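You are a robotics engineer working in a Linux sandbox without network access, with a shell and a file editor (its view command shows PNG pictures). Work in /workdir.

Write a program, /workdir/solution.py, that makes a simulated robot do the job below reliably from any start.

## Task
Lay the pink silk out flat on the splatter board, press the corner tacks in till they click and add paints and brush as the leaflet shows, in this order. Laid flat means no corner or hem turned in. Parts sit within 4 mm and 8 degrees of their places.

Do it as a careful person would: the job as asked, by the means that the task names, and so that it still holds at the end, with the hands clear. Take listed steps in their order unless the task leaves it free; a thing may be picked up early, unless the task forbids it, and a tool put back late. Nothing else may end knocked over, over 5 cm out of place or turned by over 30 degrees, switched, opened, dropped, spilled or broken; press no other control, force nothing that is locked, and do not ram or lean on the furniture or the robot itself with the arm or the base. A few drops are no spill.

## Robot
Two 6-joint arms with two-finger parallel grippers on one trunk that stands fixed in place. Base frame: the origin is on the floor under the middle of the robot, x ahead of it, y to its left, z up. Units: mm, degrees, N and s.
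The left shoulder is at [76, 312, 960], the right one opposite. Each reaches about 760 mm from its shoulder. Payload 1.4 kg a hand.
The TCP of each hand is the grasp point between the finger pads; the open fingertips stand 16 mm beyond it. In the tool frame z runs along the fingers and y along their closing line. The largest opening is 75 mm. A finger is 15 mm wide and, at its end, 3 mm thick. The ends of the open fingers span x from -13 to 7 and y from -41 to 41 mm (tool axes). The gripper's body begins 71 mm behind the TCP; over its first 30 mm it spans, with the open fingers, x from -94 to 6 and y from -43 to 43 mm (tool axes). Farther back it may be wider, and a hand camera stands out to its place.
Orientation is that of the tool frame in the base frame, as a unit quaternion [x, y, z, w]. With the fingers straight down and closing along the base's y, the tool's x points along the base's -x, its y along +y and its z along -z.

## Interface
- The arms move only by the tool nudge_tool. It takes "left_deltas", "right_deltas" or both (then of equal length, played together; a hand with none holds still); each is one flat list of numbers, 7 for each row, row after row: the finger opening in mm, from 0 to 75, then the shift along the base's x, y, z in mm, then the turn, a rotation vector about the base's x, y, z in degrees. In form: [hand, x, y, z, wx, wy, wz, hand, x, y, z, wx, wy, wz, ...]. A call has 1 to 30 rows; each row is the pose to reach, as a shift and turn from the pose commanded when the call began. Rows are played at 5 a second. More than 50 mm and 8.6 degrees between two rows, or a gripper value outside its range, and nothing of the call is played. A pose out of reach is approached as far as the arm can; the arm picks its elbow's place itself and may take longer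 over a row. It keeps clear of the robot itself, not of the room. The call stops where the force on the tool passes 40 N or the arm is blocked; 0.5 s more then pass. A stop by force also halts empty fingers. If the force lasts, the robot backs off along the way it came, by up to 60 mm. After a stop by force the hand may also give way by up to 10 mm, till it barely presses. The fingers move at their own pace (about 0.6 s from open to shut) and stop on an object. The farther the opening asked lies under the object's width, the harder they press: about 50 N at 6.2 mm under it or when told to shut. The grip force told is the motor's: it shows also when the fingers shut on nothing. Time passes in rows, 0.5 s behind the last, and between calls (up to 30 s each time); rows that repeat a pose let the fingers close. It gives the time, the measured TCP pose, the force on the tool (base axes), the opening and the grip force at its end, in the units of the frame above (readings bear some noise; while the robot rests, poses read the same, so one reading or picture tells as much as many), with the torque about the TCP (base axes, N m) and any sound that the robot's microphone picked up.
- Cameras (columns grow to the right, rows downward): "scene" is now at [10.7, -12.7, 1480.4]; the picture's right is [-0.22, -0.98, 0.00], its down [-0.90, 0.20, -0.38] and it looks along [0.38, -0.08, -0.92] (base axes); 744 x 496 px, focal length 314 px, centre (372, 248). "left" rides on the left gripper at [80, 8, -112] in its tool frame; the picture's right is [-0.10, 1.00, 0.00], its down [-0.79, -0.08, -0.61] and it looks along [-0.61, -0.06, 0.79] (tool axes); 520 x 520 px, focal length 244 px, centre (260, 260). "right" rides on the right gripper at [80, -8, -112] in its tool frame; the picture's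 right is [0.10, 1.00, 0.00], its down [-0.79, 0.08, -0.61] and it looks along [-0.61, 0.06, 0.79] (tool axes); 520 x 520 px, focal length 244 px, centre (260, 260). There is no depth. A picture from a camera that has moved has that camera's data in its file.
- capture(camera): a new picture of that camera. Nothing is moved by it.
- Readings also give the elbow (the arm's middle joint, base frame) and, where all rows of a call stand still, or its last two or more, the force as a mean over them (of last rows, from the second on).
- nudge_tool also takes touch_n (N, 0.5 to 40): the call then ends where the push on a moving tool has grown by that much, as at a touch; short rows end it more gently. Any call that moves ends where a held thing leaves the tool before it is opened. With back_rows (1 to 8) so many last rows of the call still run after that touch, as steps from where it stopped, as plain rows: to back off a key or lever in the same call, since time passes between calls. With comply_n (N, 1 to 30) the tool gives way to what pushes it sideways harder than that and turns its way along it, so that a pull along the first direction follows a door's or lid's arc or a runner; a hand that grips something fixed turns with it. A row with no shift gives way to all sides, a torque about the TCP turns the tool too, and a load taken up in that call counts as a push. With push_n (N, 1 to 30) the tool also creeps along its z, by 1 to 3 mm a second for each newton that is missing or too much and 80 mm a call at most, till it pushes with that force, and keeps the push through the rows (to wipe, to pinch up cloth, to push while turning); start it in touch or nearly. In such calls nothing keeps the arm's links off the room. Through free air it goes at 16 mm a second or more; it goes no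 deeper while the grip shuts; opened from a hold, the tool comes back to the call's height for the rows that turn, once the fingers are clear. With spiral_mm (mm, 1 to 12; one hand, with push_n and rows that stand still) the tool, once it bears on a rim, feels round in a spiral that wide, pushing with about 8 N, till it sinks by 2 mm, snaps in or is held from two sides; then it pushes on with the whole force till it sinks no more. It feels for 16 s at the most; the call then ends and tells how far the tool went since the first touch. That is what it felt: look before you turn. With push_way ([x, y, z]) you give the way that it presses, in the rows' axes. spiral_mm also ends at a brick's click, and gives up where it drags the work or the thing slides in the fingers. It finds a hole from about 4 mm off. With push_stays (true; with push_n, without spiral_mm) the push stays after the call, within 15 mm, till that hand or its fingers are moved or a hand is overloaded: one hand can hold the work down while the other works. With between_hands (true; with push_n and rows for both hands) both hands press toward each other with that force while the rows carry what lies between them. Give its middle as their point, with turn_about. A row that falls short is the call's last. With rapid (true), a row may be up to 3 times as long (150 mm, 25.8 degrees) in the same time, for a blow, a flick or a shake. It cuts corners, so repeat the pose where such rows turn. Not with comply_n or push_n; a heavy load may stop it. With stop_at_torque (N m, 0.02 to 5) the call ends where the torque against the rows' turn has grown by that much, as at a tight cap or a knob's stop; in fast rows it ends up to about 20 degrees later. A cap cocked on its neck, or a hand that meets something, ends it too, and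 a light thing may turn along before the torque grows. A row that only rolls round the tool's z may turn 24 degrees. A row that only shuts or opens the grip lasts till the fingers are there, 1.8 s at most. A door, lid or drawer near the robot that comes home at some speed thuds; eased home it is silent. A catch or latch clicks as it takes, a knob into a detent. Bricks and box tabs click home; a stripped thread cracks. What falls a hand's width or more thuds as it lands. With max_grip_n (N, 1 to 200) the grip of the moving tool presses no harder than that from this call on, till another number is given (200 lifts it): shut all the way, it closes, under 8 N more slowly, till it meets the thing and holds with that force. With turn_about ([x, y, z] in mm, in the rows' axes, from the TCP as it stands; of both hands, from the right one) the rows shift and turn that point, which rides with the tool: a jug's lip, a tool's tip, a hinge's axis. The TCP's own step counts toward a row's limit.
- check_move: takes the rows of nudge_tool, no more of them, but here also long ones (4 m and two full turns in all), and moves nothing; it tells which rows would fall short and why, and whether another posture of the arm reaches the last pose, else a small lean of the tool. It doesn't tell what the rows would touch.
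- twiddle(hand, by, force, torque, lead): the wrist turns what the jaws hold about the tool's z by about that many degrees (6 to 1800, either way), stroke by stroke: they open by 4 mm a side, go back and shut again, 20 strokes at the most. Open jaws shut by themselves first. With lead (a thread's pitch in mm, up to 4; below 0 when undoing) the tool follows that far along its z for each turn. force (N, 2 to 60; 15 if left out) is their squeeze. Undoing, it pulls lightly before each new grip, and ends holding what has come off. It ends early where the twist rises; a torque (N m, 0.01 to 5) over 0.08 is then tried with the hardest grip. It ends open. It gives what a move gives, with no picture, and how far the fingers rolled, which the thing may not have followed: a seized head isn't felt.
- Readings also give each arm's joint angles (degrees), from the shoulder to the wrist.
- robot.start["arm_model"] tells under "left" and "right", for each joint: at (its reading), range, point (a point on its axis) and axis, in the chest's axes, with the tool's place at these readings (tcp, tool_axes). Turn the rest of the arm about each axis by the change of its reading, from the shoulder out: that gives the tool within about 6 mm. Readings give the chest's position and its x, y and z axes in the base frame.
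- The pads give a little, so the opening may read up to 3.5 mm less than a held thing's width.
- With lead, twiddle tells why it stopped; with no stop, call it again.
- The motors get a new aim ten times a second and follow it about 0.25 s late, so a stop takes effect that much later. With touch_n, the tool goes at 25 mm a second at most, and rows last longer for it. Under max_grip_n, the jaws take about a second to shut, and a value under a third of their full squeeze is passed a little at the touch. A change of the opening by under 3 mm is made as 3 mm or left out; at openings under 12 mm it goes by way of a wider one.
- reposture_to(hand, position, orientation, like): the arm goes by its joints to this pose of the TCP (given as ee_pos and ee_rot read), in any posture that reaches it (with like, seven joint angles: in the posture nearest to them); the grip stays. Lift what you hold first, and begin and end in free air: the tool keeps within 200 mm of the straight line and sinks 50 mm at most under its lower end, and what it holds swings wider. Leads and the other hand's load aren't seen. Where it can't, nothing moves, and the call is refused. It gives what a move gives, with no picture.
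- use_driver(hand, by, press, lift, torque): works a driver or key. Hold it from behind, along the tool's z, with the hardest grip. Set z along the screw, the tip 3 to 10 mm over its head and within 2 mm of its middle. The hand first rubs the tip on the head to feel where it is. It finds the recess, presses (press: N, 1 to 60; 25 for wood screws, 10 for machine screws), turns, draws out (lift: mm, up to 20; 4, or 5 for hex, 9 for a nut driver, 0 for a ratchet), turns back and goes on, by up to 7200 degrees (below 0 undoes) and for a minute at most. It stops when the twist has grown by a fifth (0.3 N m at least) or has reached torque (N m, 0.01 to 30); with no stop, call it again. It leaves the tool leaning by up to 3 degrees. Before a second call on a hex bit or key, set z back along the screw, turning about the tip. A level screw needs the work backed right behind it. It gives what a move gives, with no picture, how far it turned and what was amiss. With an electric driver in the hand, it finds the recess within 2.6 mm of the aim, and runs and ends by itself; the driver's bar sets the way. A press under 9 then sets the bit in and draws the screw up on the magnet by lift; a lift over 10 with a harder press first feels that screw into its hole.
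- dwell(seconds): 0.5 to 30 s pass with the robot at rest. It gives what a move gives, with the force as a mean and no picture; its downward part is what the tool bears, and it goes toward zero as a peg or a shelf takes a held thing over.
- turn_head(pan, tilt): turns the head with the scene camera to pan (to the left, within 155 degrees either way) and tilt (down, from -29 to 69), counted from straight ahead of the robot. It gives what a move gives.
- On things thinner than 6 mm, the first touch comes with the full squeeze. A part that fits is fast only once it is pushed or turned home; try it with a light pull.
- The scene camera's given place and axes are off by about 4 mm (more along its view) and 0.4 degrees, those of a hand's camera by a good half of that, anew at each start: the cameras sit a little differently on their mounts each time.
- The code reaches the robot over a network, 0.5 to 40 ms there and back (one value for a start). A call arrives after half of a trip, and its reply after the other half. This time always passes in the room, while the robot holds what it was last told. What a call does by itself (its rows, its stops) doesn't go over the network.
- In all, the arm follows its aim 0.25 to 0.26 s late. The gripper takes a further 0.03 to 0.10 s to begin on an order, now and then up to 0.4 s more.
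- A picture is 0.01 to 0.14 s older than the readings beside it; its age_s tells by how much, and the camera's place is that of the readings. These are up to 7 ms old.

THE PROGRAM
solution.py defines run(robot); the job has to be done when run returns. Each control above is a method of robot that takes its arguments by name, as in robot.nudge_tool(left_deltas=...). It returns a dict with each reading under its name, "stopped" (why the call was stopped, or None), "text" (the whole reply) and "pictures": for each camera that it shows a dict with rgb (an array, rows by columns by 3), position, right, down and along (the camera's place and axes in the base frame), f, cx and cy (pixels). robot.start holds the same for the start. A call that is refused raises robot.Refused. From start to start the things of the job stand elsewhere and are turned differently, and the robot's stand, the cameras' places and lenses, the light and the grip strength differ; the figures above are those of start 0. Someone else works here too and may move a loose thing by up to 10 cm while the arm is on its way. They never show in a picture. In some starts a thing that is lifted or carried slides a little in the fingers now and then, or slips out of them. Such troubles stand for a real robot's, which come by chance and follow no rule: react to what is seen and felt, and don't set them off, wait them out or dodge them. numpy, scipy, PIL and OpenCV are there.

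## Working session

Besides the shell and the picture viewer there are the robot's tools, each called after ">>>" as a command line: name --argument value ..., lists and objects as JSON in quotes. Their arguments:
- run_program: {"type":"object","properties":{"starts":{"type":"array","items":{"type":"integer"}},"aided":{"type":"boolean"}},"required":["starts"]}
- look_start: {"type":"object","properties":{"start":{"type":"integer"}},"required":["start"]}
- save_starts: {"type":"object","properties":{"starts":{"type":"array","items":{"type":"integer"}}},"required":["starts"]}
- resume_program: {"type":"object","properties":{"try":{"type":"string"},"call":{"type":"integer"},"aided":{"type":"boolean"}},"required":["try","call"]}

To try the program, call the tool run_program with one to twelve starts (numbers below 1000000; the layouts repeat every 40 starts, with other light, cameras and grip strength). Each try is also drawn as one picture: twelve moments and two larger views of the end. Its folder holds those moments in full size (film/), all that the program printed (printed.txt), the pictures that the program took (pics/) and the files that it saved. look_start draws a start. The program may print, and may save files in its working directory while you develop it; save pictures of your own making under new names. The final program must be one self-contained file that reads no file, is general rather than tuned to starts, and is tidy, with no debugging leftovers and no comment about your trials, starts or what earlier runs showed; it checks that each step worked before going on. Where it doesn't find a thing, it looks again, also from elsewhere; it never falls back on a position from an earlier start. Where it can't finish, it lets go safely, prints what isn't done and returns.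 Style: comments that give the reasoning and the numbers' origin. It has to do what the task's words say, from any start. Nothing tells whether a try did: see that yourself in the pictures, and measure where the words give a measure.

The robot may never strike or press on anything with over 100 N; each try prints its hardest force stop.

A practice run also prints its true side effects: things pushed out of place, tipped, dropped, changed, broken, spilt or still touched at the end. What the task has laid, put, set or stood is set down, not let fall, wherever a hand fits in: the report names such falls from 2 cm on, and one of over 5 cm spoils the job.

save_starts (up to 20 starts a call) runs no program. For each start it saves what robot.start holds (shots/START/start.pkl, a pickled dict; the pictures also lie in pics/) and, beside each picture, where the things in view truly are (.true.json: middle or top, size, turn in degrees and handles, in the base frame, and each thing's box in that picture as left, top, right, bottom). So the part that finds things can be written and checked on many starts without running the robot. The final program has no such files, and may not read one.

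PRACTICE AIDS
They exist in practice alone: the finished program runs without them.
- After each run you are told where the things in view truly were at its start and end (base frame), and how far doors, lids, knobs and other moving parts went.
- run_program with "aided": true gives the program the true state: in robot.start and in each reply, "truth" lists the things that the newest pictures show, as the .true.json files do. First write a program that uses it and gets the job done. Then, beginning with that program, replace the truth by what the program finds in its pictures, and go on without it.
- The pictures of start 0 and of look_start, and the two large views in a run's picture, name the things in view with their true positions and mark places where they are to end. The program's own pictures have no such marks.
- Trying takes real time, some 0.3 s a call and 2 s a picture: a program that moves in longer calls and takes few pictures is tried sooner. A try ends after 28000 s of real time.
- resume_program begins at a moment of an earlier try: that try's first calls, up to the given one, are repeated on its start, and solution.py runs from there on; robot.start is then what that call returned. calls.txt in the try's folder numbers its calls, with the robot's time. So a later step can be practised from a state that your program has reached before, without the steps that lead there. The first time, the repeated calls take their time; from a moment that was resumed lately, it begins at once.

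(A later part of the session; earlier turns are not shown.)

```bash
cd /workdir; cat dev/calls.py; cat dev/src/20*.py | head -330
```

```text
"""calls.py run a b [hand] [thing]: compact list of calls"""
import sys,rec,numpy as np
run,a,b=sys.argv[1],int(sys.argv[2]),int(sys.argv[3]);hand=sys.argv[4] if len(sys.argv)>4 else 'left';thing=sys.argv[5] if len(sys.argv)>5 else 'tack'
B=rec.LAY[int(run.split('start')[-1])%40][0]
import pickle
f=open(f'/workdir/runs/{run}/replies.pkl','rb')
while 1:
    try:n,name,kw,r=pickle.load(f)
    except Exception:break
    if a<=n<=b and hand+'_ee_pos' in r:
        p=np.array(r[hand+'_ee_pos'])-B
        T=[t for t in r.get('truth',[]) if t['name'].endswith(thing)]
        t=min(T,key=lambda t:np.linalg.norm(t['centre']-B-p)) if T else None
        d=kw.get(hand+'_deltas')
        print(n,name[:5],f"{r['t']:.1f}",len(d)//7 if d else '',np.array(d[-7:]) if d else '',p,np.array(r[hand+'_ft_force']),r[hand+'_gripper_width'],t and (t['centre']-B,t['tilt']),'STOP' if r['stopped'] else '')
# --------------------------------------------------------------- the board
# Its measures come from close pictures of it; they are good to about 0.3 mm.

TABLE, TABLE_EDGE = -20.0, -215.0
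BOARD_HALF, STRIP_END, OUTLINE = 154.8, 240.0, 125.0
HOLES = {(i, j): vec(131.0 * i, 95.0 * j, 0) for i in (-1, 1) for j in (-1, 1)}
HOLE_MARK, RING = 5.3, 25.8
# The leaflet puts each pot into the ring of its colour.
WELLS = {colour: vec(-119.0 + 58.0 * k, 198.0, 0) for k, colour in enumerate(("yellow", "black", "blue", "red"))}
HOLDER, HOLDER_HALF = vec(119.0, 198.0, 30.0), 15.0
PAINT = {"table": (150, 175, 160), "board": (188, 200, 212), "wood": (214, 183, 134), "yellow": (235, 205, 50),
         "black": (60, 60, 62), "blue": (70, 110, 215), "red": (215, 60, 60)}
# Tests for each material, on red and blue less green (as shares of the brightness), the brightness (160 on the
# table) and how near the pixel is to burning out. Each ramp lies midway between the material and its like.
LOOKS = {
    "teal": lambda r, b, light, burnt: (ramp(r, -0.24, -0.5), ramp(b, 0.25, 0.1)),
    "yellow": lambda r, b, light, burnt: (ramp(b + r, -0.25, -0.55), ramp(r, -0.15, -0.03)),
    # A black lid that mirrors the lamp gets as light as 120, but lacks the green of the table in shade.
    "black": lambda r, b, light, burnt: (np.maximum(ramp(light + 50 * ramp(r + b, -0.13, -0.22), 110, 75),
                                                    0.6 * ramp(light + 90 * ramp(r + b, -0.06, -0.18), 145, 125)),
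                                         ramp(abs(r - b), 0.25, 0.14)),
    "blue": lambda r, b, light, burnt: (ramp(b, 0.15, 0.45),),
    "red": lambda r, b, light, burnt: (ramp(r + b, 0.3, 0.8), ramp(r, 0.1, 0.3)),
    "white": lambda r, b, light, burnt: (ramp(light, 100, 140), ramp(r, -0.1, -0.05), ramp(r - b, 0.25, 0.15)),
    "wood": lambda r, b, light, burnt: (ramp(r, 0.03, 0.15), ramp(b, -0.14, -0.24), ramp(b + r, -0.5, -0.3)),
    "table": lambda r, b, light, burnt: (ramp(r + b, -0.1, -0.17), ramp(r + b, -0.48, -0.38)),
    # In its sheen, or where it burns out, pink fades to white, and only the board's blue tinge tells the two apart.
    "silk": lambda r, b, light, burnt: (ramp(r - b / 2 + 0.09 * np.maximum(burnt, ramp(light, 195, 230)), 0, 0.09),
                                        ramp(b, -0.16, -0.09), ramp(r, 0.7, 0.5), ramp(light, 60, 90)),
}


def sample(image, uv):
    """Bilinear samples at pixel places (..., n, 2); zero outside the picture."""
    flat = uv.reshape(-1, uv.shape[-2], 2).astype(np.float32)
    values = cv2.remap(image, flat[..., 0], flat[..., 1], cv2.INTER_LINEAR)
    return values.reshape(uv.shape[:-1] + image.shape[2:])


def blur(image, sigma):
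    return cv2.GaussianBlur(image.astype(np.float32), (0, 0), sigma)


def grow(mask, pixels):
    disc = cv2.getStructuringElement(cv2.MORPH_ELLIPSE, (2 * pixels + 1,) * 2)
    return cv2.dilate(mask.astype(np.uint8), disc) > 0


def shrink(mask, pixels):
    return ~grow(~mask, pixels)


def blobs(mask, least):
    """The mask's connected pieces of at least so many pixels, largest first."""
    count, labels, stats, _ = cv2.connectedComponentsWithStats(mask.astype(np.uint8))
    order = sorted(range(1, count), key=lambda k: -stats[k, 4])
    return [labels == k for k in order if stats[k, 4] >= least]


def pixels_of(mask):
    return np.argwhere(mask)[:, ::-1].astype(float)


class View:
    """A picture with its camera's pose; `free` marks the pixels that no hand covers."""

    def __init__(self, picture, position=None, axes=None):
        self.rgb = np.asarray(picture["rgb"])
        self.smooth = blur(self.rgb, 0.7)
        self.f = picture["f"]
        self.centre = vec(picture["cx"], picture["cy"]) - 0.5
        if position is None:
            position = vec(*picture["position"])
            axes = turn(rotvec(np.column_stack([picture[k] for k in ("right", "down", "along")])))
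        self.p, self.R = position, axes
        self.free = np.ones(self.rgb.shape[:2], np.float32)
        self.gain, self.maps, self.solids = np.ones(3), {}, []

    def project(self, points, R=None):
        local = (points - self.p) @ (self.R if R is None else R)
        return local[..., :2] / np.maximum(local[..., 2:], 1.0) * self.f + self.centre

    def rays(self, uv):
        flat = (uv - self.centre) / self.f
        return unit(np.concatenate([flat, np.ones_like(flat[..., :1])], -1) @ self.R.T)

    def on_level(self, uv, z):
        """Where the pixels' rays meet the level z; rays that rise end far away."""
        d = self.rays(uv)
        return self.p + d * (z - self.p[2]) / np.minimum(d[..., 2:], -1e-3)

    def sees(self, points):
        return sample(self.free, self.project(np.atleast_2d(points))) > 0.99

    def screened(self, points):
        """Which points lie in, or close behind, one of the view's solids."""
        way = points + np.arange(3, 50, 3)[:, None, None] * unit(self.p - points)
        return np.min([solid.distance(way).min(0) for solid in self.solids], 0) < 0.8

    def shift(self, change):
        self.p, self.R = self.p + change[:3], turn(change[3:]) @ self.R

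    def outline_of(self, points):
        """Mask of the convex body that these points span."""
        mask = np.zeros(self.free.shape, np.uint8)
        ahead = points[(points - self.p) @ self.R[:, 2] > 5]
        if len(ahead) > 2:
            uv = np.clip(self.project(ahead), -2e4, 2e4)
            cv2.fillConvexPoly(mask, cv2.convexHull(np.round(uv).astype(np.int32)), 1)
        return mask > 0

    def hide(self, points, margin):
        self.free[grow(self.outline_of(points), margin)] = 0

    def balance(self, usual):
        """Find exposure and colour cast from the table and the board's rim, if enough of them shows."""
        points = grid(np.arange(-195, 170, 12), np.arange(-200, 480, 12), [0])
        points = points[abs(points).max(1) > OUTLINE + 8]
        points[:, 2] = ground(points)
        ratio = ((sample(self.smooth, self.project(points)) + 1) / board_colours(points))[self.sees(points)]
        if usual is not None:
            # A camera keeps its cast, so what has quite another colour is something that lies on the table.
            self.gain, ratio = usual, ratio[abs(ratio / ratio[:, 1:2] - usual / usual[1]).max(1) < 0.15]
        if len(ratio) > 30:
            self.gain = np.median(ratio / ratio[:, 1:2], 0) * np.percentile(ratio[:, 1], 60)

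    def likeness(self, material):
        """For each pixel, from 0 to 1, how much it looks like this material."""
        if material not in self.maps:
            colour = self.smooth / np.float32(self.gain)
            light = colour.mean(2)
            # The added 10 keeps the grain of dark pixels from passing for colour.
            r, g, b = np.moveaxis(colour / (light[..., None] + 10), 2, 0)
            burnt = ramp(self.smooth[..., 0], 235, 253)
            self.maps[material] = np.minimum.reduce(LOOKS[material](r - g, b - g, light, burnt)).astype(np.float32)
        return self.maps[material]


def ground(points):
    """Height of the board or the table under these places."""
    x, y = points[..., 0], points[..., 1]
    return np.where((abs(x) < BOARD_HALF) & (y > -BOARD_HALF) & (y < STRIP_END), 0.0, TABLE)


def board_edges():
    """Rows of: point, direction across the edge, RGB weights of the step there, 1 for a thin dark line."""
    rows, grey = [], (0.58, 0.58, 0.58)
    # Board to table loses mostly blue, board to wood gains red as well, wood to table loses red.
    off_board, onto_wood, off_wood = (-0.45, 0, -0.9), (0.4, 0, -0.9), (-1, 0, 0)

    def line(a, b, across, weights, thin=0):
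        for p in np.linspace(a, b, int(norm(vec(*a) - b) / 7.5))[1:-1]:
            rows.append([*p, 0, *across, 0, *weights, thin])

    def circle(centre, radius, weights, count):
        for d in heading(np.arange(count) * 360 / count):
            rows.append([*(centre + radius * d), *d, *weights, 0])

    h, s, o = BOARD_HALF, STRIP_END, OUTLINE
    for k in (-1, 1):
        line((k * o, -o), (k * o, o), (1, 0), grey, 1)
        line((-o, k * o), (o, k * o), (0, 1), grey, 1)
        line((k * h, -h), (k * h, h), (k, 0), off_board)
        line((k * h, h), (k * h, s), (k, 0), off_wood)
    line((-h, -h), (h, -h), (0, -1), off_board)
    line((-h, h), (h, h), (0, 1), onto_wood)
    line((-h, s), (h, s), (0, 1), off_wood)
    for hole in HOLES.values():
        circle(hole, HOLE_MARK, grey, 12)
    for colour, well in WELLS.items():
        circle(well, RING, unit(vec(*PAINT["wood"]) - PAINT[colour]), 24)
    return np.array(rows, float)


def board_colours(points):
    """The colour to be expected at these places on and around the empty board."""
    x, y = points[..., 0], points[..., 1]
    colours = np.zeros(x.shape + (3,), np.float32) + np.float32(PAINT["table"])
    on_board = ground(points) == 0
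    colours[on_board] = PAINT["board"]
    colours[on_board & (y > BOARD_HALF)] = PAINT["wood"]
    for colour, well in WELLS.items():
        colours[abs(np.hypot(x - well[0], y - well[1]) - RING + 3) < 3] = PAINT[colour]
    return colours


BOARD_EDGES = board_edges()
# Red against blue, green against both, and a little brightness: hue tells the
# materials apart whatever the light is.
OPPONENT = np.float32([[1, 0, -1], [-1.5, 3, -1.5], [0.15, 0.15, 0.15]]).T


def search_board(view):
    """Rough board pose in the view's own frame, by correlating a plan view with the board's colours."""
    step, best = 4.0, (-1.0, None, None)
    xs, ys = np.arange(-172, 173, step), np.arange(-172, 260, step)
    pattern = blur(board_colours(grid(xs, ys).reshape(len(xs), len(ys), 2)), 0.8) @ OPPONENT
    across, along = np.arange(-50, 1000, step), np.arange(-800, 800, step)
    colours = view.smooth @ OPPONENT
    for z in (720, 760, 800):  # usual heights of a work table
        plan = grid(across, along, [z]).reshape(len(across), len(along), 3)
        for yaw in range(-42, 43, 6):
            R = rot("z", yaw)
            score = cv2.matchTemplate(sample(colours, view.project(plan @ R.T)), pattern, cv2.TM_CCOEFF_NORMED)
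            i, j = np.unravel_index(score.argmax(), score.shape)
            if score[i, j] > best[0]:
                best = (score[i, j], R @ vec(across[i] - xs[0], along[j] - ys[0], z), R)
    return best[1:]


def aim_at_board(view):
    """Turn a view that may be 8 degrees off until the board's colours lie where they belong."""
    points = grid(np.arange(-174, 175, 10), np.arange(-174, 262, 10), [0])
    rings = [well + (RING - 3) * heading(np.arange(0, 360, 18)) for well in WELLS.values()]
    points = np.vstack([points[abs(points).max(1) > OUTLINE]] + rings)
    wanted, colours = board_colours(points) @ OPPONENT, blur(view.rgb, 2) @ OPPONENT
    for steps in (np.arange(-8, 9, 2), np.arange(-2, 3) * 0.7):
        turns = grid(steps, steps, steps)
        uv = view.project(points, turn(turns) @ view.R)
        seen = (sample(view.free, uv) > 0.99)[..., None]
        a, b = ((c - (c * seen).sum(1, keepdims=True) / (seen.sum(1, keepdims=True) + 1e-6)) * seen
                for c in (sample(colours, uv), wanted))
        score = (a * b).sum((1, 2)) / np.sqrt((a * a).sum((1, 2)) * (b * b).sum((1, 2)) + 1)
        view.R = turn(turns[score.argmax()]) @ view.R


def find_edges(view, edges, reach):
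    """Seek each edge within `reach` pixels. Gives points, picture normals, offsets and how many should show."""
    points, across = edges[:, :3], edges[:, 3:6]
    uv = view.project(points)
    normal = unit((view.project(points + 0.1 * np.cross(across, UP)) - uv)[:, ::-1] * (1, -1))
    zoom = ((view.project(points + 0.1 * across) - uv) * normal).sum(1) * 10
    normal *= np.sign(zoom)[:, None]
    steps = np.arange(-reach - 2, reach + 2.01, 0.5)
    path = uv[:, None] + steps[:, None] * normal[:, None]
    level = (sample(view.smooth, path) * edges[:, None, 6:9]).sum(-1)
    before, after = level[:, :-8], level[:, 8:]
    dip = 0.3 * np.minimum(before, after) + 0.35 * (before + after) - level[:, 4:-4]
    strength = np.where(edges[:, 9:] > 0, dip, level[:, 6:-2] - level[:, 2:-6])
    steps = steps[4:-4]
    k = np.clip((strength * (1 - 0.4 * (steps / reach) ** 2)).argmax(1), 1, len(steps) - 2)
    a, b, c = (strength[np.arange(len(k)), k + d] for d in (-1, 0, 1))
    offset = steps[k] + 0.5 * np.clip(0.5 * (a - c) / np.minimum(a - 2 * b + c, -1e-6), -1, 1)
    # Seen flatter than 5 mm a pixel, neighbouring edges run together; 8 grey levels is well over the grain.
    seen = (sample(view.free, path).min(1) > 0.99) & (abs(zoom) > 0.2)
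    found = seen & (b > 8)
    # The printed square may be under the silk.
    return points[found], normal[found], offset[found], (seen & (edges[:, 9] == 0)).sum()


def track_board(view, covariance):
    """Fit the view's pose to the board's edges, from a guess with that covariance.

    Gives what the edges say about the pose change d, as A and b with A d = b at unit noise,
    and how many of their points fit. If too few do, it gives None and the view stays as it was.
    """
    start, prior, change = (view.p, view.R), np.linalg.inv(covariance), np.zeros(6)
    unsure = np.sqrt(np.trace(covariance[3:, 3:])) > 0.6 or np.sqrt(np.trace(covariance[:3, :3])) > 4
    for reach in (10, 6, 3, 2) if unsure else (6, 3, 2):
        points, normal, offset, seen = find_edges(view, BOARD_EDGES, reach)
        if len(points) < 25:
            break
        target = view.project(points) + offset[:, None] * normal
        for _ in range(5):
            uv = view.project(points)
            miss = ((target - uv) * normal).sum(1)
            moved = [view.project(points - d[:3], turn(d[3:]) @ view.R) for d in np.eye(6) * 0.01]
            J = ((np.array(moved) - uv) * normal).sum(-1).T * 100
            # Each point counts as 1.2 px unsure, four times its scatter, as errors along an edge go together.
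            weight = 1 / np.sqrt(1 + (miss * 5 / reach) ** 2) / 1.2
            A, b = J * weight[:, None], miss * weight
            step = np.linalg.solve(A.T @ A + prior, A.T @ b - prior @ change)
            change += step
            view.shift(step)
    else:
        fitting = (abs(miss) < 1).sum()
        if fitting > max(25, 0.6 * seen):
            Q, root = np.linalg.qr(A)
            return root, Q.T @ (b - A @ step), fitting
    view.p, view.R = start
    return None


def seek_board(view, covariance):
    """The same for a view that is degrees off. Most edges also fit some wrong pose, so several guesses compete."""
    aimed = copy(view)
    aim_at_board(aimed)
    guesses, best = [copy(view), aimed], None
    for change in np.vstack([np.eye(6)[3:], -np.eye(6)[3:]]) * 2.5:  # about as far as the edges are sought
        guesses.append(copy(aimed))
        guesses[-1].shift(change)
    for guess in guesses:
        fit = track_board(guess, covariance)
        if fit and (not best or fit[2] > best[2]):
            best, view.p, view.R = fit, guess.p, guess.R
    return best
```

```bash
cd /workdir/dev; python3 calls.py 054_start622 401 446 left tack | cut -c1-220; cat pic.py; ls ../runs/054_start622 ../runs/054_start622/pics | head -30
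```

```text
403 nudge 618.7 3 [  0.   -1.3  -3.2 -27.5   0.4  -4.4  -0.5] [132.3  96.3  39.5] [-2.1  2.4  1.4] 15.4 (array([129.,  93.,  29.]), 4) 
406 nudge 620.0 2 [ 0.   4.8  4.2 -3.8 -1.1  1.3  1. ] [135.   98.5  35.2] [-3.1  2.6  0.4] 15.4 (array([130.,  93.,  25.]), 3) 
407 nudge 620.8 1 [ 0.  -0.9  2.2 -6.  -0.3  0.2  0.1] [137.1 100.8  34.2] [-0.2 -0.1  0. ] 15.4 (array([132.,  95.,  24.]), 3) 
408 nudge 621.5 1 [ 0.  -3.3 -5.  -2.4  0.5  0.7 -1. ] [135.1  97.9  32. ] [1.3 0.2 2.5] 15.4 (array([132.,  95.,  21.]), 3) 
409 nudge 622.4 2 [ 0.   1.8 -0.1 15.4 -0.9 -0.5  0.4] [134.1  99.3  32.3] [ 2.  -2.7 -0.6] 15.4 (array([130.,  96.,  21.]), 3) 
410 nudge 623.1 1 [ 0.   2.9 -1.7  3.4 -0.6 -0.5  0.1] [134.2  99.9  31.2] [ 0.2 -0.2 -1.3] 15.4 (array([129.,  95.,  20.]), 2) 
411 nudge 624.2 3 [  0.   -5.8   4.3 -29.5   1.3   1.7  -0. ] [136.   97.9  30.7] [-2.7  1.6  4.6] 15.4 (array([132.,  93.,  21.]), 3) 
412 nudge 628.1 17 [ 0.  -3.2  1.9 -2.  -0.3  2.1 -0.5] [135.5  98.6  29.5] [ 1.1 -0.1  4.7] 15.4 (array([131.,  93.,  19.]), 3) 
413 nudge 629.0 2 [  0.   -2.3  -0.4 -10.9   0.5   0.    0.2] [134.7  97.5  29.2] [-1.5  0.6  5.5] 15.4 (array([131.,  93.,  19.]), 3) 
414 nudge 633.0 17 [ 0.   1.8 -0.8  8.8 -0.7  0.1 -0.3] [135.   98.6  29.3] [ 0.5 -2.1  5.2] 15.4 (array([130.,  93.,  19.]), 3) 
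415 nudge 633.9 2 [ 0.  -1.8  0.7 -8.8  0.7 -0.1  0.2] [134.9  98.4  28.8] [-1.9  1.2  6.6] 15.4 (array([130.,  93.,  19.]), 2) 
417 nudge 634.8 2 [ 0.  12.3 -5.3 55.3 -0.9 -5.   0.9] [133.9  99.3  37.7] [ 2.5 -1.9 -1.8] 15.4 (array([129.,  96.,  26.]), 2) 
420 nudge 636.1 1 [  0.   -2.4   1.  -19.1   1.9   1.7  -0.4] [136.7  97.4  41.5] [-2.1  2.7  1.3] 15.4 (array([133.,  94.,  31.]), 3) 
421 nudge 636.8 1 [  0.   -2.7   1.7 -11.    0.6   0.6  -0.1] [134.5  98.7  30.8] [-3.4  3.   1.2] 15.4 (array([131.,  96.,  21.]), 2) 
422 nudge 637.5 1 [ 0.   3.7 -3.2 14.4 -1.  -1.3 -0.1] [135.7  98.6  31.7] [ 0.5 -1.4 -0.5] 15.4 (array([131.,  95.,  21.]), 2) 
423 nudge 638.2 1 [ 0.  -0.3  0.2 -0.9 -0.2 -0.1  0.5] [134.7  98.9  32.4] [-0.8 -0.1 -0.4] 15.4 (array([131.,  96.,  21.]), 3) 
424 nudge 638.9 1 [ 0.   0.  -0.9 -2.8 -0.6  0.8 -0.2] [134.1  98.8  31.2] [-0.7  1.1 -0.2] 15.4 (array([130.,  95.,  20.]), 2) 
425 nudge 640.0 3 [ 0.   1.3  1.7 11.1  0.6 -0.8  0.1] [134.5 100.4  33.4] [ 1.4 -2.7 -0.6] 15.4 (array([129.,  96.,  22.]), 2) 
426 nudge 640.8 1 [  0.   -1.    0.9 -12.2   0.5   0.2  -0.1] [135.2  99.9  33.2] [-0.9  0.8  0. ] 15.4 (array([131.,  96.,  23.]), 2) 
427 nudge 641.9 3 [  0.   -3.6  -1.8 -21.   -1.    2.2  -0.5] [137.7  96.   30.6] [-1.8  2.1  3.9] 15.4 (array([134.,  92.,  21.]), 3) 
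428 nudge 645.8 17 [ 0.  -2.4  2.8  1.6 -0.1  1.3 -0.1] [137.5  96.8  30.3] [-0.1  0.2  2.2] 15.4 (array([133.,  92.,  20.]), 2) 
429 nudge 646.9 3 [  0.   -4.2   3.7 -15.9   0.9   0.7   0.3] [137.5  97.3  30.1] [ 0.  -0.4  6.6] 15.4 (array([133.,  92.,  20.]), 2) 
430 nudge 650.8 17 [ 0.   4.2 -3.2 14.  -1.1 -0.6 -0.3] [136.6  98.   30. ] [ 1.  -0.5  3.5] 15.4 (array([132.,  93.,  19.]), 2) 
431 nudge 651.7 2 [  0.   -4.4   2.9 -14.    1.1   0.6   0.3] [136.9  98.7  29.4] [-1.7  0.8  6.8] 15.4 (array([132.,  93.,  20.]), 2) 
433 nudge 652.6 2 [ 0.  12.3 -6.4 57.  -1.  -5.1  0.5] [137.1  99.1  43.4] [ 3.3 -2.6 -0.4] 15.4 (array([132.,  94.,  32.]), 2) 
436 nudge 654.0 2 [  0.    4.2   2.8 -17.3   1.2   0.7  -0. ] [142.5  96.4  45.1] [-2.1  1.8  0.3] 15.4 (array([137.,  91.,  35.]), 3) 
437 nudge 654.7 1 [  0.   -5.4   4.4 -14.1   1.2   1.2   0.1] [139.6  99.7  32.6] [-0.2  1.4  0.7] 15.4 (array([134.,  95.,  22.]), 3) 
438 nudge 655.4 1 [ 0.   1.7 -3.6 13.  -1.2 -0.1 -0.3] [137.1 100.   32.6] [ 3.9 -3.7 -1.1] 15.4 (array([132.,  96.,  21.]), 2) 
439 nudge 656.2 1 [  0.   -0.2  -0.2 -11.1   0.2   0.6  -0.1] [137.6 100.3  32.8] [-2.7  2.6  1.1] 15.4 (array([133.,  96.,  23.]), 2) 
440 nudge 656.9 1 [ 0.   0.3  0.   1.9 -0.4 -0.2 -0. ] [138.8  99.3  33.4] [ 1.4 -0.7  0.6] 15.4 (array([134.,  94.,  23.]), 2) 
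441 nudge 657.8 2 [ 0.   1.4 -1.1 14.1 -0.4 -0.5  0. ] [137.1 101.1  32.5] [ 2.6 -1.7 -1.3] 15.4 (array([132.,  96.,  21.]), 2) 
442 nudge 658.5 1 [ 0.  -1.2 -0.7 -9.8  1.1  0.1  0.1] [139.1  98.7  36.7] [-1.3  2.2  0.3] 15.4 (array([134.,  94.,  26.]), 2) 
443 nudge 659.9 4 [  0.   -5.1   0.8 -23.7  -0.2   1.8  -0.2] [139.   97.2  30.7] [-3.2  2.3  6.2] 15.4 (array([135.,  94.,  21.]), 2) 
444 nudge 663.8 17 [ 0.  -2.4  0.9  0.7 -0.6  1.8 -0.5] [139.5  96.5  30.5] [ 1.9 -1.4  5.4] 15.4 (array([135.,  93.,  20.]), 2) 
445 nudge 664.7 2 [  0.   -5.1   3.1 -16.6   1.    0.8   0.2] [139.7  96.8  30. ] [-1.2  0.5  7.4] 15.4 (array([135.,  93.,  20.]), 2) 
446 nudge 668.6 17 [ 0.   5.  -2.7 14.8 -1.2 -0.7 -0.2] [140.2  97.   30.1] [ 1.3 -0.8  4.6] 15.4 (array([136.,  92.,  20.]), 2) 
#!/usr/bin/env python3
"""pic.py out run cols scale n[:x0,y0,x1,y1] ... : pictures by call number (hand ones turned upright); n may be a-b; 'S:crop' sets the scene crop; 'only=cam'"""
import sys,cv2,numpy as np,glob
sys.path.insert(0,'/workdir/dev');import rec
out,run,cols,sc=sys.argv[1],sys.argv[2],int(sys.argv[3]),float(sys.argv[4])
def load(run):return {r[0]:r[3]['pictures'] for r in rec.load(glob.glob(f'/workdir/runs/{run}')[0]+'/replies.pkl') if r[1]=='capture'}
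P=load(run);ims=[];S=(290,140,550,400);only=None
for a in sys.argv[5:]:
    if a.startswith('run='):P=load(a[4:]);continue
    if a.startswith('only='):only=a[5:];continue
    n,*c=a.split(':');c=tuple(map(int,c[0].split(','))) if c else None
    if n=='S':S=c;continue
    ns=[int(n)] if '-' not in n else range(int(n.split('-')[0]),int(n.split('-')[1])+1)
    for n in ns:
        if n not in P:continue
        (cam,p),=P[n].items();im=np.asarray(p['rgb'])[...,::-1];k=sc
        if only and cam not in only:continue
        if cam=='scene':cc=c or S;k=sc*(1 if c else 520/(S[2]-S[0]))
        else:im=im[::-1,::-1];cc=c
        if cc:im=im[cc[1]:cc[3],cc[0]:cc[2]]
        im=cv2.resize(im,None,fx=k,fy=k,interpolation=cv2.INTER_CUBIC if k>1 else cv2.INTER_AREA)
        cv2.putText(im,f'{n}{cam[0]}',(3,12),0,.45,(0,0,255),1);ims.append(im)
h=max(i.shape[0] for i in ims);w=max(i.shape[1] for i in ims)
m=np.zeros(((len(ims)+cols-1)//cols*h,cols*w,3),np.uint8)
for k,i in enumerate(ims): m[k//cols*h:k//cols*h+i.shape[0],k%cols*w:k%cols*w+i.shape[1]]=i
cv2.imwrite('/workdir/v/'+out+'.png',m)
../runs/054_start622:
calls.txt
film
film.png
out.txt
pics
printed.txt
replies.pkl
snap274.pkl
solution.py
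views.pkl

../runs/054_start622/pics:
000_left.json
000_left.png
000_right.json
000_right.png
000_scene.json
000_scene.png
005_scene.json
005_scene.png
006_scene.json
006_scene.png
009_left.json
009_left.png
011_left.json
011_left.png
013_left.json
013_left.png
016_left.json
```

```bash
cd /workdir/dev; python3 pic.py a 054_start622 4 0.9 399-405 418-419 434-435; cat src/3*.py | head -420
```

```text
# ---------------------------------------------------------- the small parts
# Tacks, pots and brush are all turned shapes. A part's place is that of its
# foot (the pin's point, the pot's bottom, the handle's end) with its axis.

class Shape:
    """Convex pieces, each a list of (radius, height) circles; `label` spans heights of another colour.

    The fingers always close across the axis. Each hold gives the height at which they do, that point's place in
    the tool frame, the width there, the angles that they may make with the axis, and how poor a hold it is.
    """

    def __init__(self, pieces, length, holds, label=(0, 0)):
        circle = heading(np.arange(0, 360, 12))
        self.pieces = [np.vstack([r * circle + z * UP for r, z in piece]) for piece in pieces]
        self.points = np.vstack(self.pieces + [0 * UP])
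        self.radius, self.length, self.holds, self.label = self.points[:, 0].max(), length, holds, label


ANY_LEAN = range(-135, 136, 5)
# A tack is held by its head, at angles that keep its disc off the fingers; by the disc only to set it up.
# The very ends of the fingers, or their corners, hold less well, but get at a part that lies low or hemmed in.
TACK = Shape([[(18.7, 13.3), (18.7, 14.9), (7, 18.5)], [(6.2, 17), (6.2, 35)], [(8.3, 35.3), (8.3, 39.2)]], 39,
             [(37, (0, 0, 6), 16.6, range(-70, 116, 5), 0), (37, (0, 0, 11.5), 16.6, range(-80, 121, 10), 12),
              (14, (0, 0, 9), 37.4, ANY_LEAN[::2], 15), (14, (0, 0, 12), 37.4, ANY_LEAN[::2], 25),
              (14, (-6, 0, 12.5), 37.4, range(-75, -45, 5), 30)])
TACK_TILTS = (35, 113)
# Taken by its very lid, a far pot lets the hand lean out farthest before the camera meets the table.
POT = Shape([[(17.5, 0.5), (18, 40)]], 40,
            [(29, (0, 0, 4), 36, ANY_LEAN, 0), (31, (0, 0, 11), 36, ANY_LEAN, 0.7),
             (35, (0, 0, 11), 36, (58, 60, 62, 64), 3)], label=(5, 27))
# The brush is held between the notches of its rest, at angles that keep its ends off the palm.
BRUSH = Shape([[(5, 0), (6, 2), (6, 112), (4.7, 136)]], 162,
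              [(height, (0, 0, 12), 12, [lean for lean in ANY_LEAN if abs(lean) > 40], 0) for height in (60, 75, 90)],
              label=(108, 140))


class Part:
    def __init__(self, shape, colour, foot, axis=UP):
        self.shape, self.colour, self.foot, self.axis = shape, colour, foot, axis
        self.quality = 0.0

    @property
    def name(self):
        return {TACK: "tack", POT: self.colour + " pot", BRUSH: "brush"}[self.shape]

    @property
    def centre(self):
        return self.foot + self.axis * self.shape.length / 2

    @property
    def stuck(self):
        return self.foot[2] < TABLE - 8

    @property
    def girth(self):
        """For a part in the tool frame: its width between the fingers."""
        return min(self.shape.holds, key=lambda hold: norm(self.foot + hold[0] * self.axis - hold[1]))[2]

    @property
    def pieces(self):
        return [self.foot + piece @ frame_about(self.axis).T for piece in self.shape.pieces]

    def at(self, foot, axis=UP):
        return Part(self.shape, self.colour, foot, axis)

    def moved(self, p, R):
        """From a frame with this pose into the outer one."""
        return self.at(p + R @ self.foot, R @ self.axis)

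    def seen_from(self, p, R):
        return self.at((self.foot - p) @ R, self.axis @ R)

    def resting(self, centre, axis, level):
        """With its middle over this place and its lowest point on this level."""
        foot = centre - axis * self.shape.length / 2
        return self.at(vec(*foot[:2], level - (self.shape.points @ frame_about(axis)[2]).min()), axis)

    def solid(self):
        return Solid(self.centre, (self.shape.radius, self.shape.radius, self.shape.length / 2),
                     frame_about(self.axis), turned=True)

    def contour(self, view):
        """Points along the silhouette about 2 pixels apart, and their outward normals in the picture."""
        pieces = [piece for piece in self.pieces if piece[:, 2].max() > TABLE] or self.pieces
        hulls, points, normals, owners = [], [], [], []
        for k, piece in enumerate(pieces):
            uv = np.clip(view.project(piece), -2e3, 2e3)
            order = cv2.convexHull(uv.astype(np.float32), returnPoints=False)[:, 0]
            after = np.roll(order, -1)
            edge = uv[after] - uv[order]
            normal = unit(edge[:, ::-1] * (1, -1))
            hulls.append((normal, (normal * uv[order]).sum(1)))
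            run = np.r_[0, np.cumsum(norm(edge))]
            count = int(np.clip(run[-1] / 2, 12, 150))
            share, i = np.modf(np.interp((np.arange(count) + 0.5) * run[-1] / count, run, np.arange(len(run))))
            i = np.minimum(i.astype(int), len(order) - 1)
            points.append(piece[order[i]] + share[:, None] * (piece[after[i]] - piece[order[i]]))
            normals.append(normal[i])
            owners += [k] * count
        points, normals = np.vstack(points), np.vstack(normals)
        uv, height = view.project(points), (points - self.foot) @ self.axis
        keep = ((height <= self.shape.label[0]) | (height >= self.shape.label[1])) & ~view.screened(points)
        for k, (normal, offset) in enumerate(hulls):
            keep &= (np.array(owners) == k) | ((uv @ normal.T - offset).max(1) > 0.5)
        return points[keep], normals[keep]

    def edges(self, view, reach):
        """Seek the silhouette within `reach` pixels: points, normals, offsets and how plain the edge is, 0 to 1."""
        points, normal = self.contour(view)
        steps = np.arange(-reach - 2, reach + 2.01, 0.5)
        path = view.project(points)[:, None] + steps[:, None] * normal[:, None]
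        if not len(path):
            return points, normal, steps[:0], steps[:0]
        own, colour, free = (sample(image, path) for image in (view.likeness(self.colour), view.smooth, view.free))
        # The colour test picks the edge; the steepest change of colour places it, as that needs no threshold.
        plain = np.maximum(own[:, :-8] - own[:, 8:], 0)
        # Any contrast has to do where the colour is lost: an upright handle is in shade before a wall as pale as
        # itself, and a lid that is seen flat mirrors the room.
        flat = abs(unit(view.p - points) @ self.axis) < 0.45
        lost = flat & ((points - self.foot) @ self.axis > 39) & (self.shape is POT)
        lost |= self.shape is BRUSH and self.axis[2] > 0.5
        plain = np.maximum(plain, 0.4 * ramp(norm(colour[:, :-8] - colour[:, 8:]), 5, 30) * lost[:, None])
        plain = plain * (np.minimum(free[:, :-8], free[:, 8:]) > 0.99)
        slope = norm(colour[:, 5:-3] - colour[:, 3:-5])
        steps, rows = steps[4:-4], np.arange(len(path))
        k = np.clip((np.minimum(plain, 0.5) * slope * (1 - 0.4 * (steps / reach) ** 2)).argmax(1), 1, len(steps) - 2)
        a, b, c = (slope[rows, k + d] for d in (-1, 0, 1))
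        offset = steps[k] + 0.5 * np.clip(0.5 * (a - c) / np.minimum(a - 2 * b + c, -1e-6), -1, 1)
        seen = free[:, len(steps) // 2:][:, :9].min(1) > 0.99
        return points[seen], normal[seen], offset[seen], plain[rows, k][seen]

    def fit(self, views, sure, tilt, reaches=(8, 5, 3, 2)):
        """The part fitted to its silhouettes. `sure` (mm) and `tilt` (degrees) tell how far off this guess may be.

        Blur swells or shrinks a silhouette by up to a pixel, so each view has that as a further unknown.
        The result's quality is the share of the silhouette that shows where it should.
        """
        part, change = self.at(self.foot, self.axis), np.zeros(6 + len(views))
        prior = np.diag(np.r_[np.broadcast_to(sure, 3), np.broadcast_to(tilt, 3), [0.5] * len(views)] ** -2.0)
        for reach in reaches:
            J, miss, plain = [], [], []
            for view, swell in zip(views, np.eye(len(views))):
                points, normal, offset, strength = part.edges(view, reach)
                nudged = view.project(points + 0.01 * np.eye(3)[:, None])
                slope = ((nudged - view.project(points)) * normal).sum(-1).T * 100
                J.append(np.hstack([slope, np.radians(np.cross(points - part.centre, slope)),
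                                    np.tile(swell, (len(points), 1))]))
                miss, plain = np.r_[miss, offset], np.r_[plain, strength]
            if len(miss) < 12:
                break
            J, step = np.vstack(J), 0 * change
            for _ in range(5):
                weight = ramp(plain, 0.15, 0.5) / (1 + ((miss - J @ step) * 4 / reach) ** 2)
                step = np.linalg.solve(J.T * weight @ J + prior, J.T @ (weight * miss) - prior @ change)
            change[:6] += step[:6]
            axis = turn(step[3:6]) @ part.axis
            part = self.at(part.centre + step[:3] - axis * self.shape.length / 2, axis)
            part.quality = np.mean((plain > 0.3) & (abs(miss - J @ step) < 1))
        return part

    def fit_at_rest(self, views, sure, reaches=(8, 5, 3, 2)):
        """The same for a part that rests on something: only a tack has much choice in its height and slant."""
        height, slant = (4, 8) if self.shape is TACK else (1.5, 0.5)
        return self.fit(views, (sure, sure, height), (slant, slant, 3 if self.shape is BRUSH else 20), reaches)

    def fit_in_hand(self, views):
        """The best fit for a held part, which may have slid down or swung round in the fingers."""
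        tries = [self.at(self.foot - drop * UP, self.axis).fit(views, 3, 3, (6, 4, 2)) for drop in (0, 7, 14, 21)]
        tries += [self.fit(views, 1.5, 2, (4, 3, 2)), self.fit(views, 8, 15, (14, 10, 6, 3, 2))]
        # The farther it is to have moved, the better that has to explain the pictures.
        return max(tries, key=lambda part: 80 * part.quality - norm(part.centre - self.centre)
                   - angle_between(part.axis, self.axis))

    def fit_anyhow(self, views):
        """The best fit from all the ways in which a tack or a pot can lie about here."""
        # A tack stands on its pin, leans on pin and disc, or lies on disc and head; a pot stands or lies.
        poses = [(UP, 0)] + [(sin(tilt) * heading(way) + cos(tilt) * UP, 0)
                             for tilt in (TACK_TILTS if self.shape is TACK else (90,)) for way in range(0, 360, 60)]
        # A tack may also stand 5 mm higher, in its block, or be stuck in the table up to its neck.
        poses += [(UP, -5), (UP, 22)] * (self.shape is TACK)
        tries = [self.resting(self.centre, axis, ground(self.centre) - sunk).fit_at_rest(views, 15, (8, 5, 2))
                 for axis, sunk in poses]
        # Of equal fits, the plainer pose wins.
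        best = max(tries, key=lambda part: part.quality + 0.1 * part.axis[2] - 0.2 * part.stuck)
        best = best.fit_at_rest(views, 5, (3, 2, 2))
        if self.shape is POT and ground(best.centre) == 0 and best.quality < 0.7:
            # On the rim of a well it may be cocked at any slant.
            cocked = [self.resting(self.centre, unit(heading(way) + UP), -8).fit(views, 10, 20, (10, 8, 5, 3, 2))
                      for way in range(0, 360, 60)]
            best = max(cocked + [best], key=lambda part: part.quality + 0.15 * (part is best))
        return best

    def seam(self, views):
        """How plainly the seam under a pot's lid shows, 31 mm up. Nothing else tells its two ends apart."""
        axes, contrast = frame_about(self.axis), 0.0
        for view in views:
            facing = heading(bearing((view.p - self.centre) @ axes) + np.arange(-60, 61, 5))
            wall = self.foot + (17.7 * facing + np.arange(29.5, 33.1, 0.5)[:, None, None] * UP) @ axes.T
            contrast += np.percentile(np.ptp(sample(view.smooth, view.project(wall)), axis=0).sum(1), 30)
        return contrast


class Chart:
    """A map of the table and the board as seen from above."""

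    def __init__(self, xs, ys, step):
        self.origin, self.step = vec(xs[0], ys[0]), step
        xs, ys = np.arange(*xs, step), np.arange(*ys, step)
        self.points = grid(xs, ys, [0]).reshape(len(xs), len(ys), 3)
        self.points[..., 2] = ground(self.points)

    def place(self, pixel):
        xy = self.origin + self.step * np.asarray(pixel, float)[..., ::-1]
        return np.concatenate([xy, ground(xy)[..., None]], -1)

    def pixel(self, place):
        return ((place[..., :2] - self.origin) / self.step)[..., ::-1]

    def layers(self, views, material, height=0.0):
        """For each view: how much each place at this height looks like the material, and whether it shows."""
        pixels = [view.project(self.points + height * UP) for view in views]
        return (np.array([sample(view.likeness(material), uv) for view, uv in zip(views, pixels)]),
                np.array([sample(view.free, uv) > 0.99 for view, uv in zip(views, pixels)]))

    def votes(self, views, material, height):
        """How well the views agree on the material. What is really at another height, they see at different places."""
        likeness, seen = self.layers(views, material, height)
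        return ((likeness * seen).sum(0) / (seen.sum(0) + 0.3)).astype(np.float32)

    def depth(self, mask):
        """How many mm each place lies inside the mask."""
        return cv2.distanceTransform(np.pad(mask, 1).astype(np.uint8), cv2.DIST_L2, 5)[1:-1, 1:-1] * self.step


# Where parts are sought: the board, and the table from its near edge to beside the leaflet.
WORK_AREA = Chart((-228, 400), (-300, 620), 3.0)
# Good fits reach a quality of 0.7 to 1; those to things that only look alike stay under this.
PLAIN = 0.45


def find_brush(views):
    """Scores and poses of white bars, as long as the handle, that lie on a darker ground."""
    guesses = []
    offsets = grid(np.arange(-27, 28), np.arange(-27, 28), [0]).reshape(55, 55, 3) * WORK_AREA.step
    for height in (6, 14):  # on the table, on its rest
        votes = WORK_AREA.votes(views, "white", height)
        for way in range(0, 180, 6):
            along, across, _ = np.moveaxis(offsets @ rot("z", way), 2, 0)
            bars = [(abs(along) < 60) & (abs(across - side) < 5) for side in (0, -15, 15)]
            middle, *flanks = (cv2.filter2D(votes, -1, np.float32(bar / bar.sum())) for bar in bars)
            _, peak, _, pixel = cv2.minMaxLoc(middle - np.maximum(*flanks))
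            guesses.append((peak, WORK_AREA.place(pixel) + height * UP, heading(way)))
    found = []
    for peak, middle, way in sorted(guesses, key=lambda guess: -guess[0])[:3]:
        for axis in (way, -way):
            brush = Part(BRUSH, "white", middle - 60 * axis, axis).fit_at_rest(views, 12, (8, 8, 5, 3, 2))
            # The dark bristles tell which end is which.
            bristles = brush.foot + np.outer(np.arange(140, 151, 2), brush.axis)
            light = [np.mean(sample(view.smooth, view.project(bristles)) / view.gain)
                     for view in views if view.sees(bristles).all()]
            if peak > 0.25 and light and np.median(light) < 125:
                found.append((peak + brush.quality - np.median(light) / 100, brush))
    return found


def find_parts(views, shape, colour):
    """All parts of this kind that show, the plainest first."""
    if shape is BRUSH:
        found = find_brush(views)
    else:
        heights = (15, 24) if shape is TACK else (22, 36)
        votes = sum(WORK_AREA.votes(views, colour, height) for height in heights) / 2
        # Less their surroundings, spots of a part's size stand out from wide patches.
        votes, found = blur(votes, 3) - blur(votes, 9), []
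        for _ in range(7 if shape is TACK else 4):
            _, peak, _, pixel = cv2.minMaxLoc(votes)
            if peak < (0.13 if shape is TACK else 0.2):
                break
            cv2.circle(votes, pixel, 10, 0, -1)
            part = Part(shape, colour, WORK_AREA.place(pixel)).fit_anyhow(views)
            found.append((peak + part.quality, part))
    kept = []
    for _, part in sorted(found, key=lambda entry: -entry[0]):
        new = all(norm(part.centre - other.centre) > 20 for other in kept)
        # Past the table's near edge, the robot's dark feet show on the floor.
        if new and part.quality > PLAIN and part.centre[0] > TABLE_EDGE:
            kept.append(part)
    return kept[:len(HOLES) if shape is TACK else 1]


# --------------------------------------------------------- seeing the silk

SILK_SIZE = 248.0
# The ways from the middle to the square's corners; numbers k and 3 - k lie opposite.
QUARTERS = grid((-1, 1), (-1, 1), [0])
SILK_AREA = Chart((-210, 260), (-560, 300), 1.0)


def cross(a, b):
    return a[..., 0] * b[..., 1] - a[..., 1] * b[..., 0]


class Corner:
    """A tip of the silk's outline, and the direction of the hem that follows it anticlockwise.

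    The flaw is under 1 where it is sharp and square between straight hems, as only a corner that lies flat is.
    """

    def __init__(self, place, hem, flaw):
        self.place, self.hem, self.flaw = place, hem, flaw


class Silk:
    """The silk's outline on the table and the board, anticlockwise in steps of 1 mm."""

    def __init__(self, views):
        likeness, seen = SILK_AREA.layers(views, "silk", 1)
        # The brighter a picture, the more of it is burnt out, and the less say it has.
        say = seen * np.exp([-10 * max(view.gain.max(), 1) for view in views])[:, None, None]
        pink = (likeness * say).sum(0) > 0.5 * say.sum(0)
        # The closing bridges the white sheen along folds, the opening drops coloured fringes of other things.
        patches = blobs(shrink(grow(shrink(pink, 3), 7), 4), 3000)
        if not patches:
            raise Trouble("the silk is not to be seen")
        # Where a tack hides a hem, that is taken to run straight on.
        hull = cv2.fillConvexPoly(np.zeros(pink.shape, np.uint8), cv2.convexHull(np.int32(pixels_of(patches[0]))), 1)
        tacks = grow(shrink(np.prod(SILK_AREA.layers(views, "teal", 1), 0).max(0) > 0.5, 3), 13)
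        whole = blobs(patches[0] | tacks & (hull > 0), 3000)[0]
        (contour,), _ = cv2.findContours(np.uint8(whole), cv2.RETR_EXTERNAL, cv2.CHAIN_APPROX_NONE)
        self.mask = cv2.fillPoly(np.zeros(pink.shape, np.uint8), [contour], 1) > 0
        self.centre = SILK_AREA.place(pixels_of(self.mask).mean(0))
        points = SILK_AREA.place(contour[:, 0]) * (1, 1, 0)
        points = np.mean([np.roll(points, k, 0) for k in range(-2, 3)], 0)
        run = np.r_[0, np.cumsum(norm(np.diff(points, axis=0)))]
        self.outline = np.column_stack([np.interp(np.arange(run[-1]), run, column) for column in points.T])
        self.tips = self.outline[(self.outline @ QUARTERS.T).argmax(0)]
        # What each diagonal lacks is taken up in folds and tucks. Blur rounds 3.5 mm off each tip.
        self.lacks = SILK_SIZE * np.sqrt(2) - 7 - norm(self.tips - self.tips[::-1])

    def corners(self):
        """The tips of the outline, the flattest first. A pinch needs 50 mm of each hem."""
        index, legs = np.arange(len(self.outline)), []
        for way in (1, -1):
            points = self.outline[(index[:, None] + way * np.arange(8, 50)) % len(index)]
            middle = points.mean(1)
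            direction = unit(points[:, 21:].mean(1) - middle)
            legs.append((middle, direction, abs(cross(points - middle[:, None], direction[:, None])).max(1)))
        (a, ahead, bent_a), (b, behind, bent_b) = legs
        tips = a + ahead * (cross(b - a, behind) / (cross(ahead, behind) + 1e-9))[:, None]
        angle = atan2(cross(ahead, behind), (ahead * behind).sum(1)) % 360
        flaw = ((angle - 90) / 15) ** 2 + (np.maximum(bent_a, bent_b) / 4) ** 2 + (norm(tips - self.outline) / 9) ** 2
        tips[:, 2], corners = ground(tips), []
        while flaw.min() < 12:
            k = flaw.argmin()
            corners.append(Corner(tips[k], unit(ahead[k] + np.cross(behind[k], UP)), flaw[k]))
            flaw[(k + np.arange(-40, 41)) % len(index)] = np.inf
        return corners

    @property
    def shortfalls(self):
        """For each corner of the square, how far the two hems beside it lie inside their places."""
        short = SILK_SIZE / 2 - 2 - (self.tips * QUARTERS)[:, :2]
        if abs(short).max() < 12:
            # That near, a stretch of each hem tells it better than the tip.
            for i, k in np.ndindex(4, 2):
                points = self.outline * QUARTERS[i]
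                hem = points[(abs(points[:, 1 - k] - 85) < 20) & (points[:, k] > 0), k]
                short[i, k] = SILK_SIZE / 2 - np.mean(np.percentile(hem, (30, 50, 70)))
        # Blur moves all hems in or out alike, by up to 2 mm.
        return short - np.clip(short.mean(), -2, 2)

    @property
    def miss(self):
        """How far its outline is, at worst, from the edge of the square that it should fill."""
        side = grid([SILK_SIZE / 2], np.linspace(-0.48, 0.48, 24) * SILK_SIZE, [0])
        square = side @ inverse(rot("z", np.arange(0, 360, 90)))
        return norm(square[:, :, None] - self.outline).min(-1).max()
```

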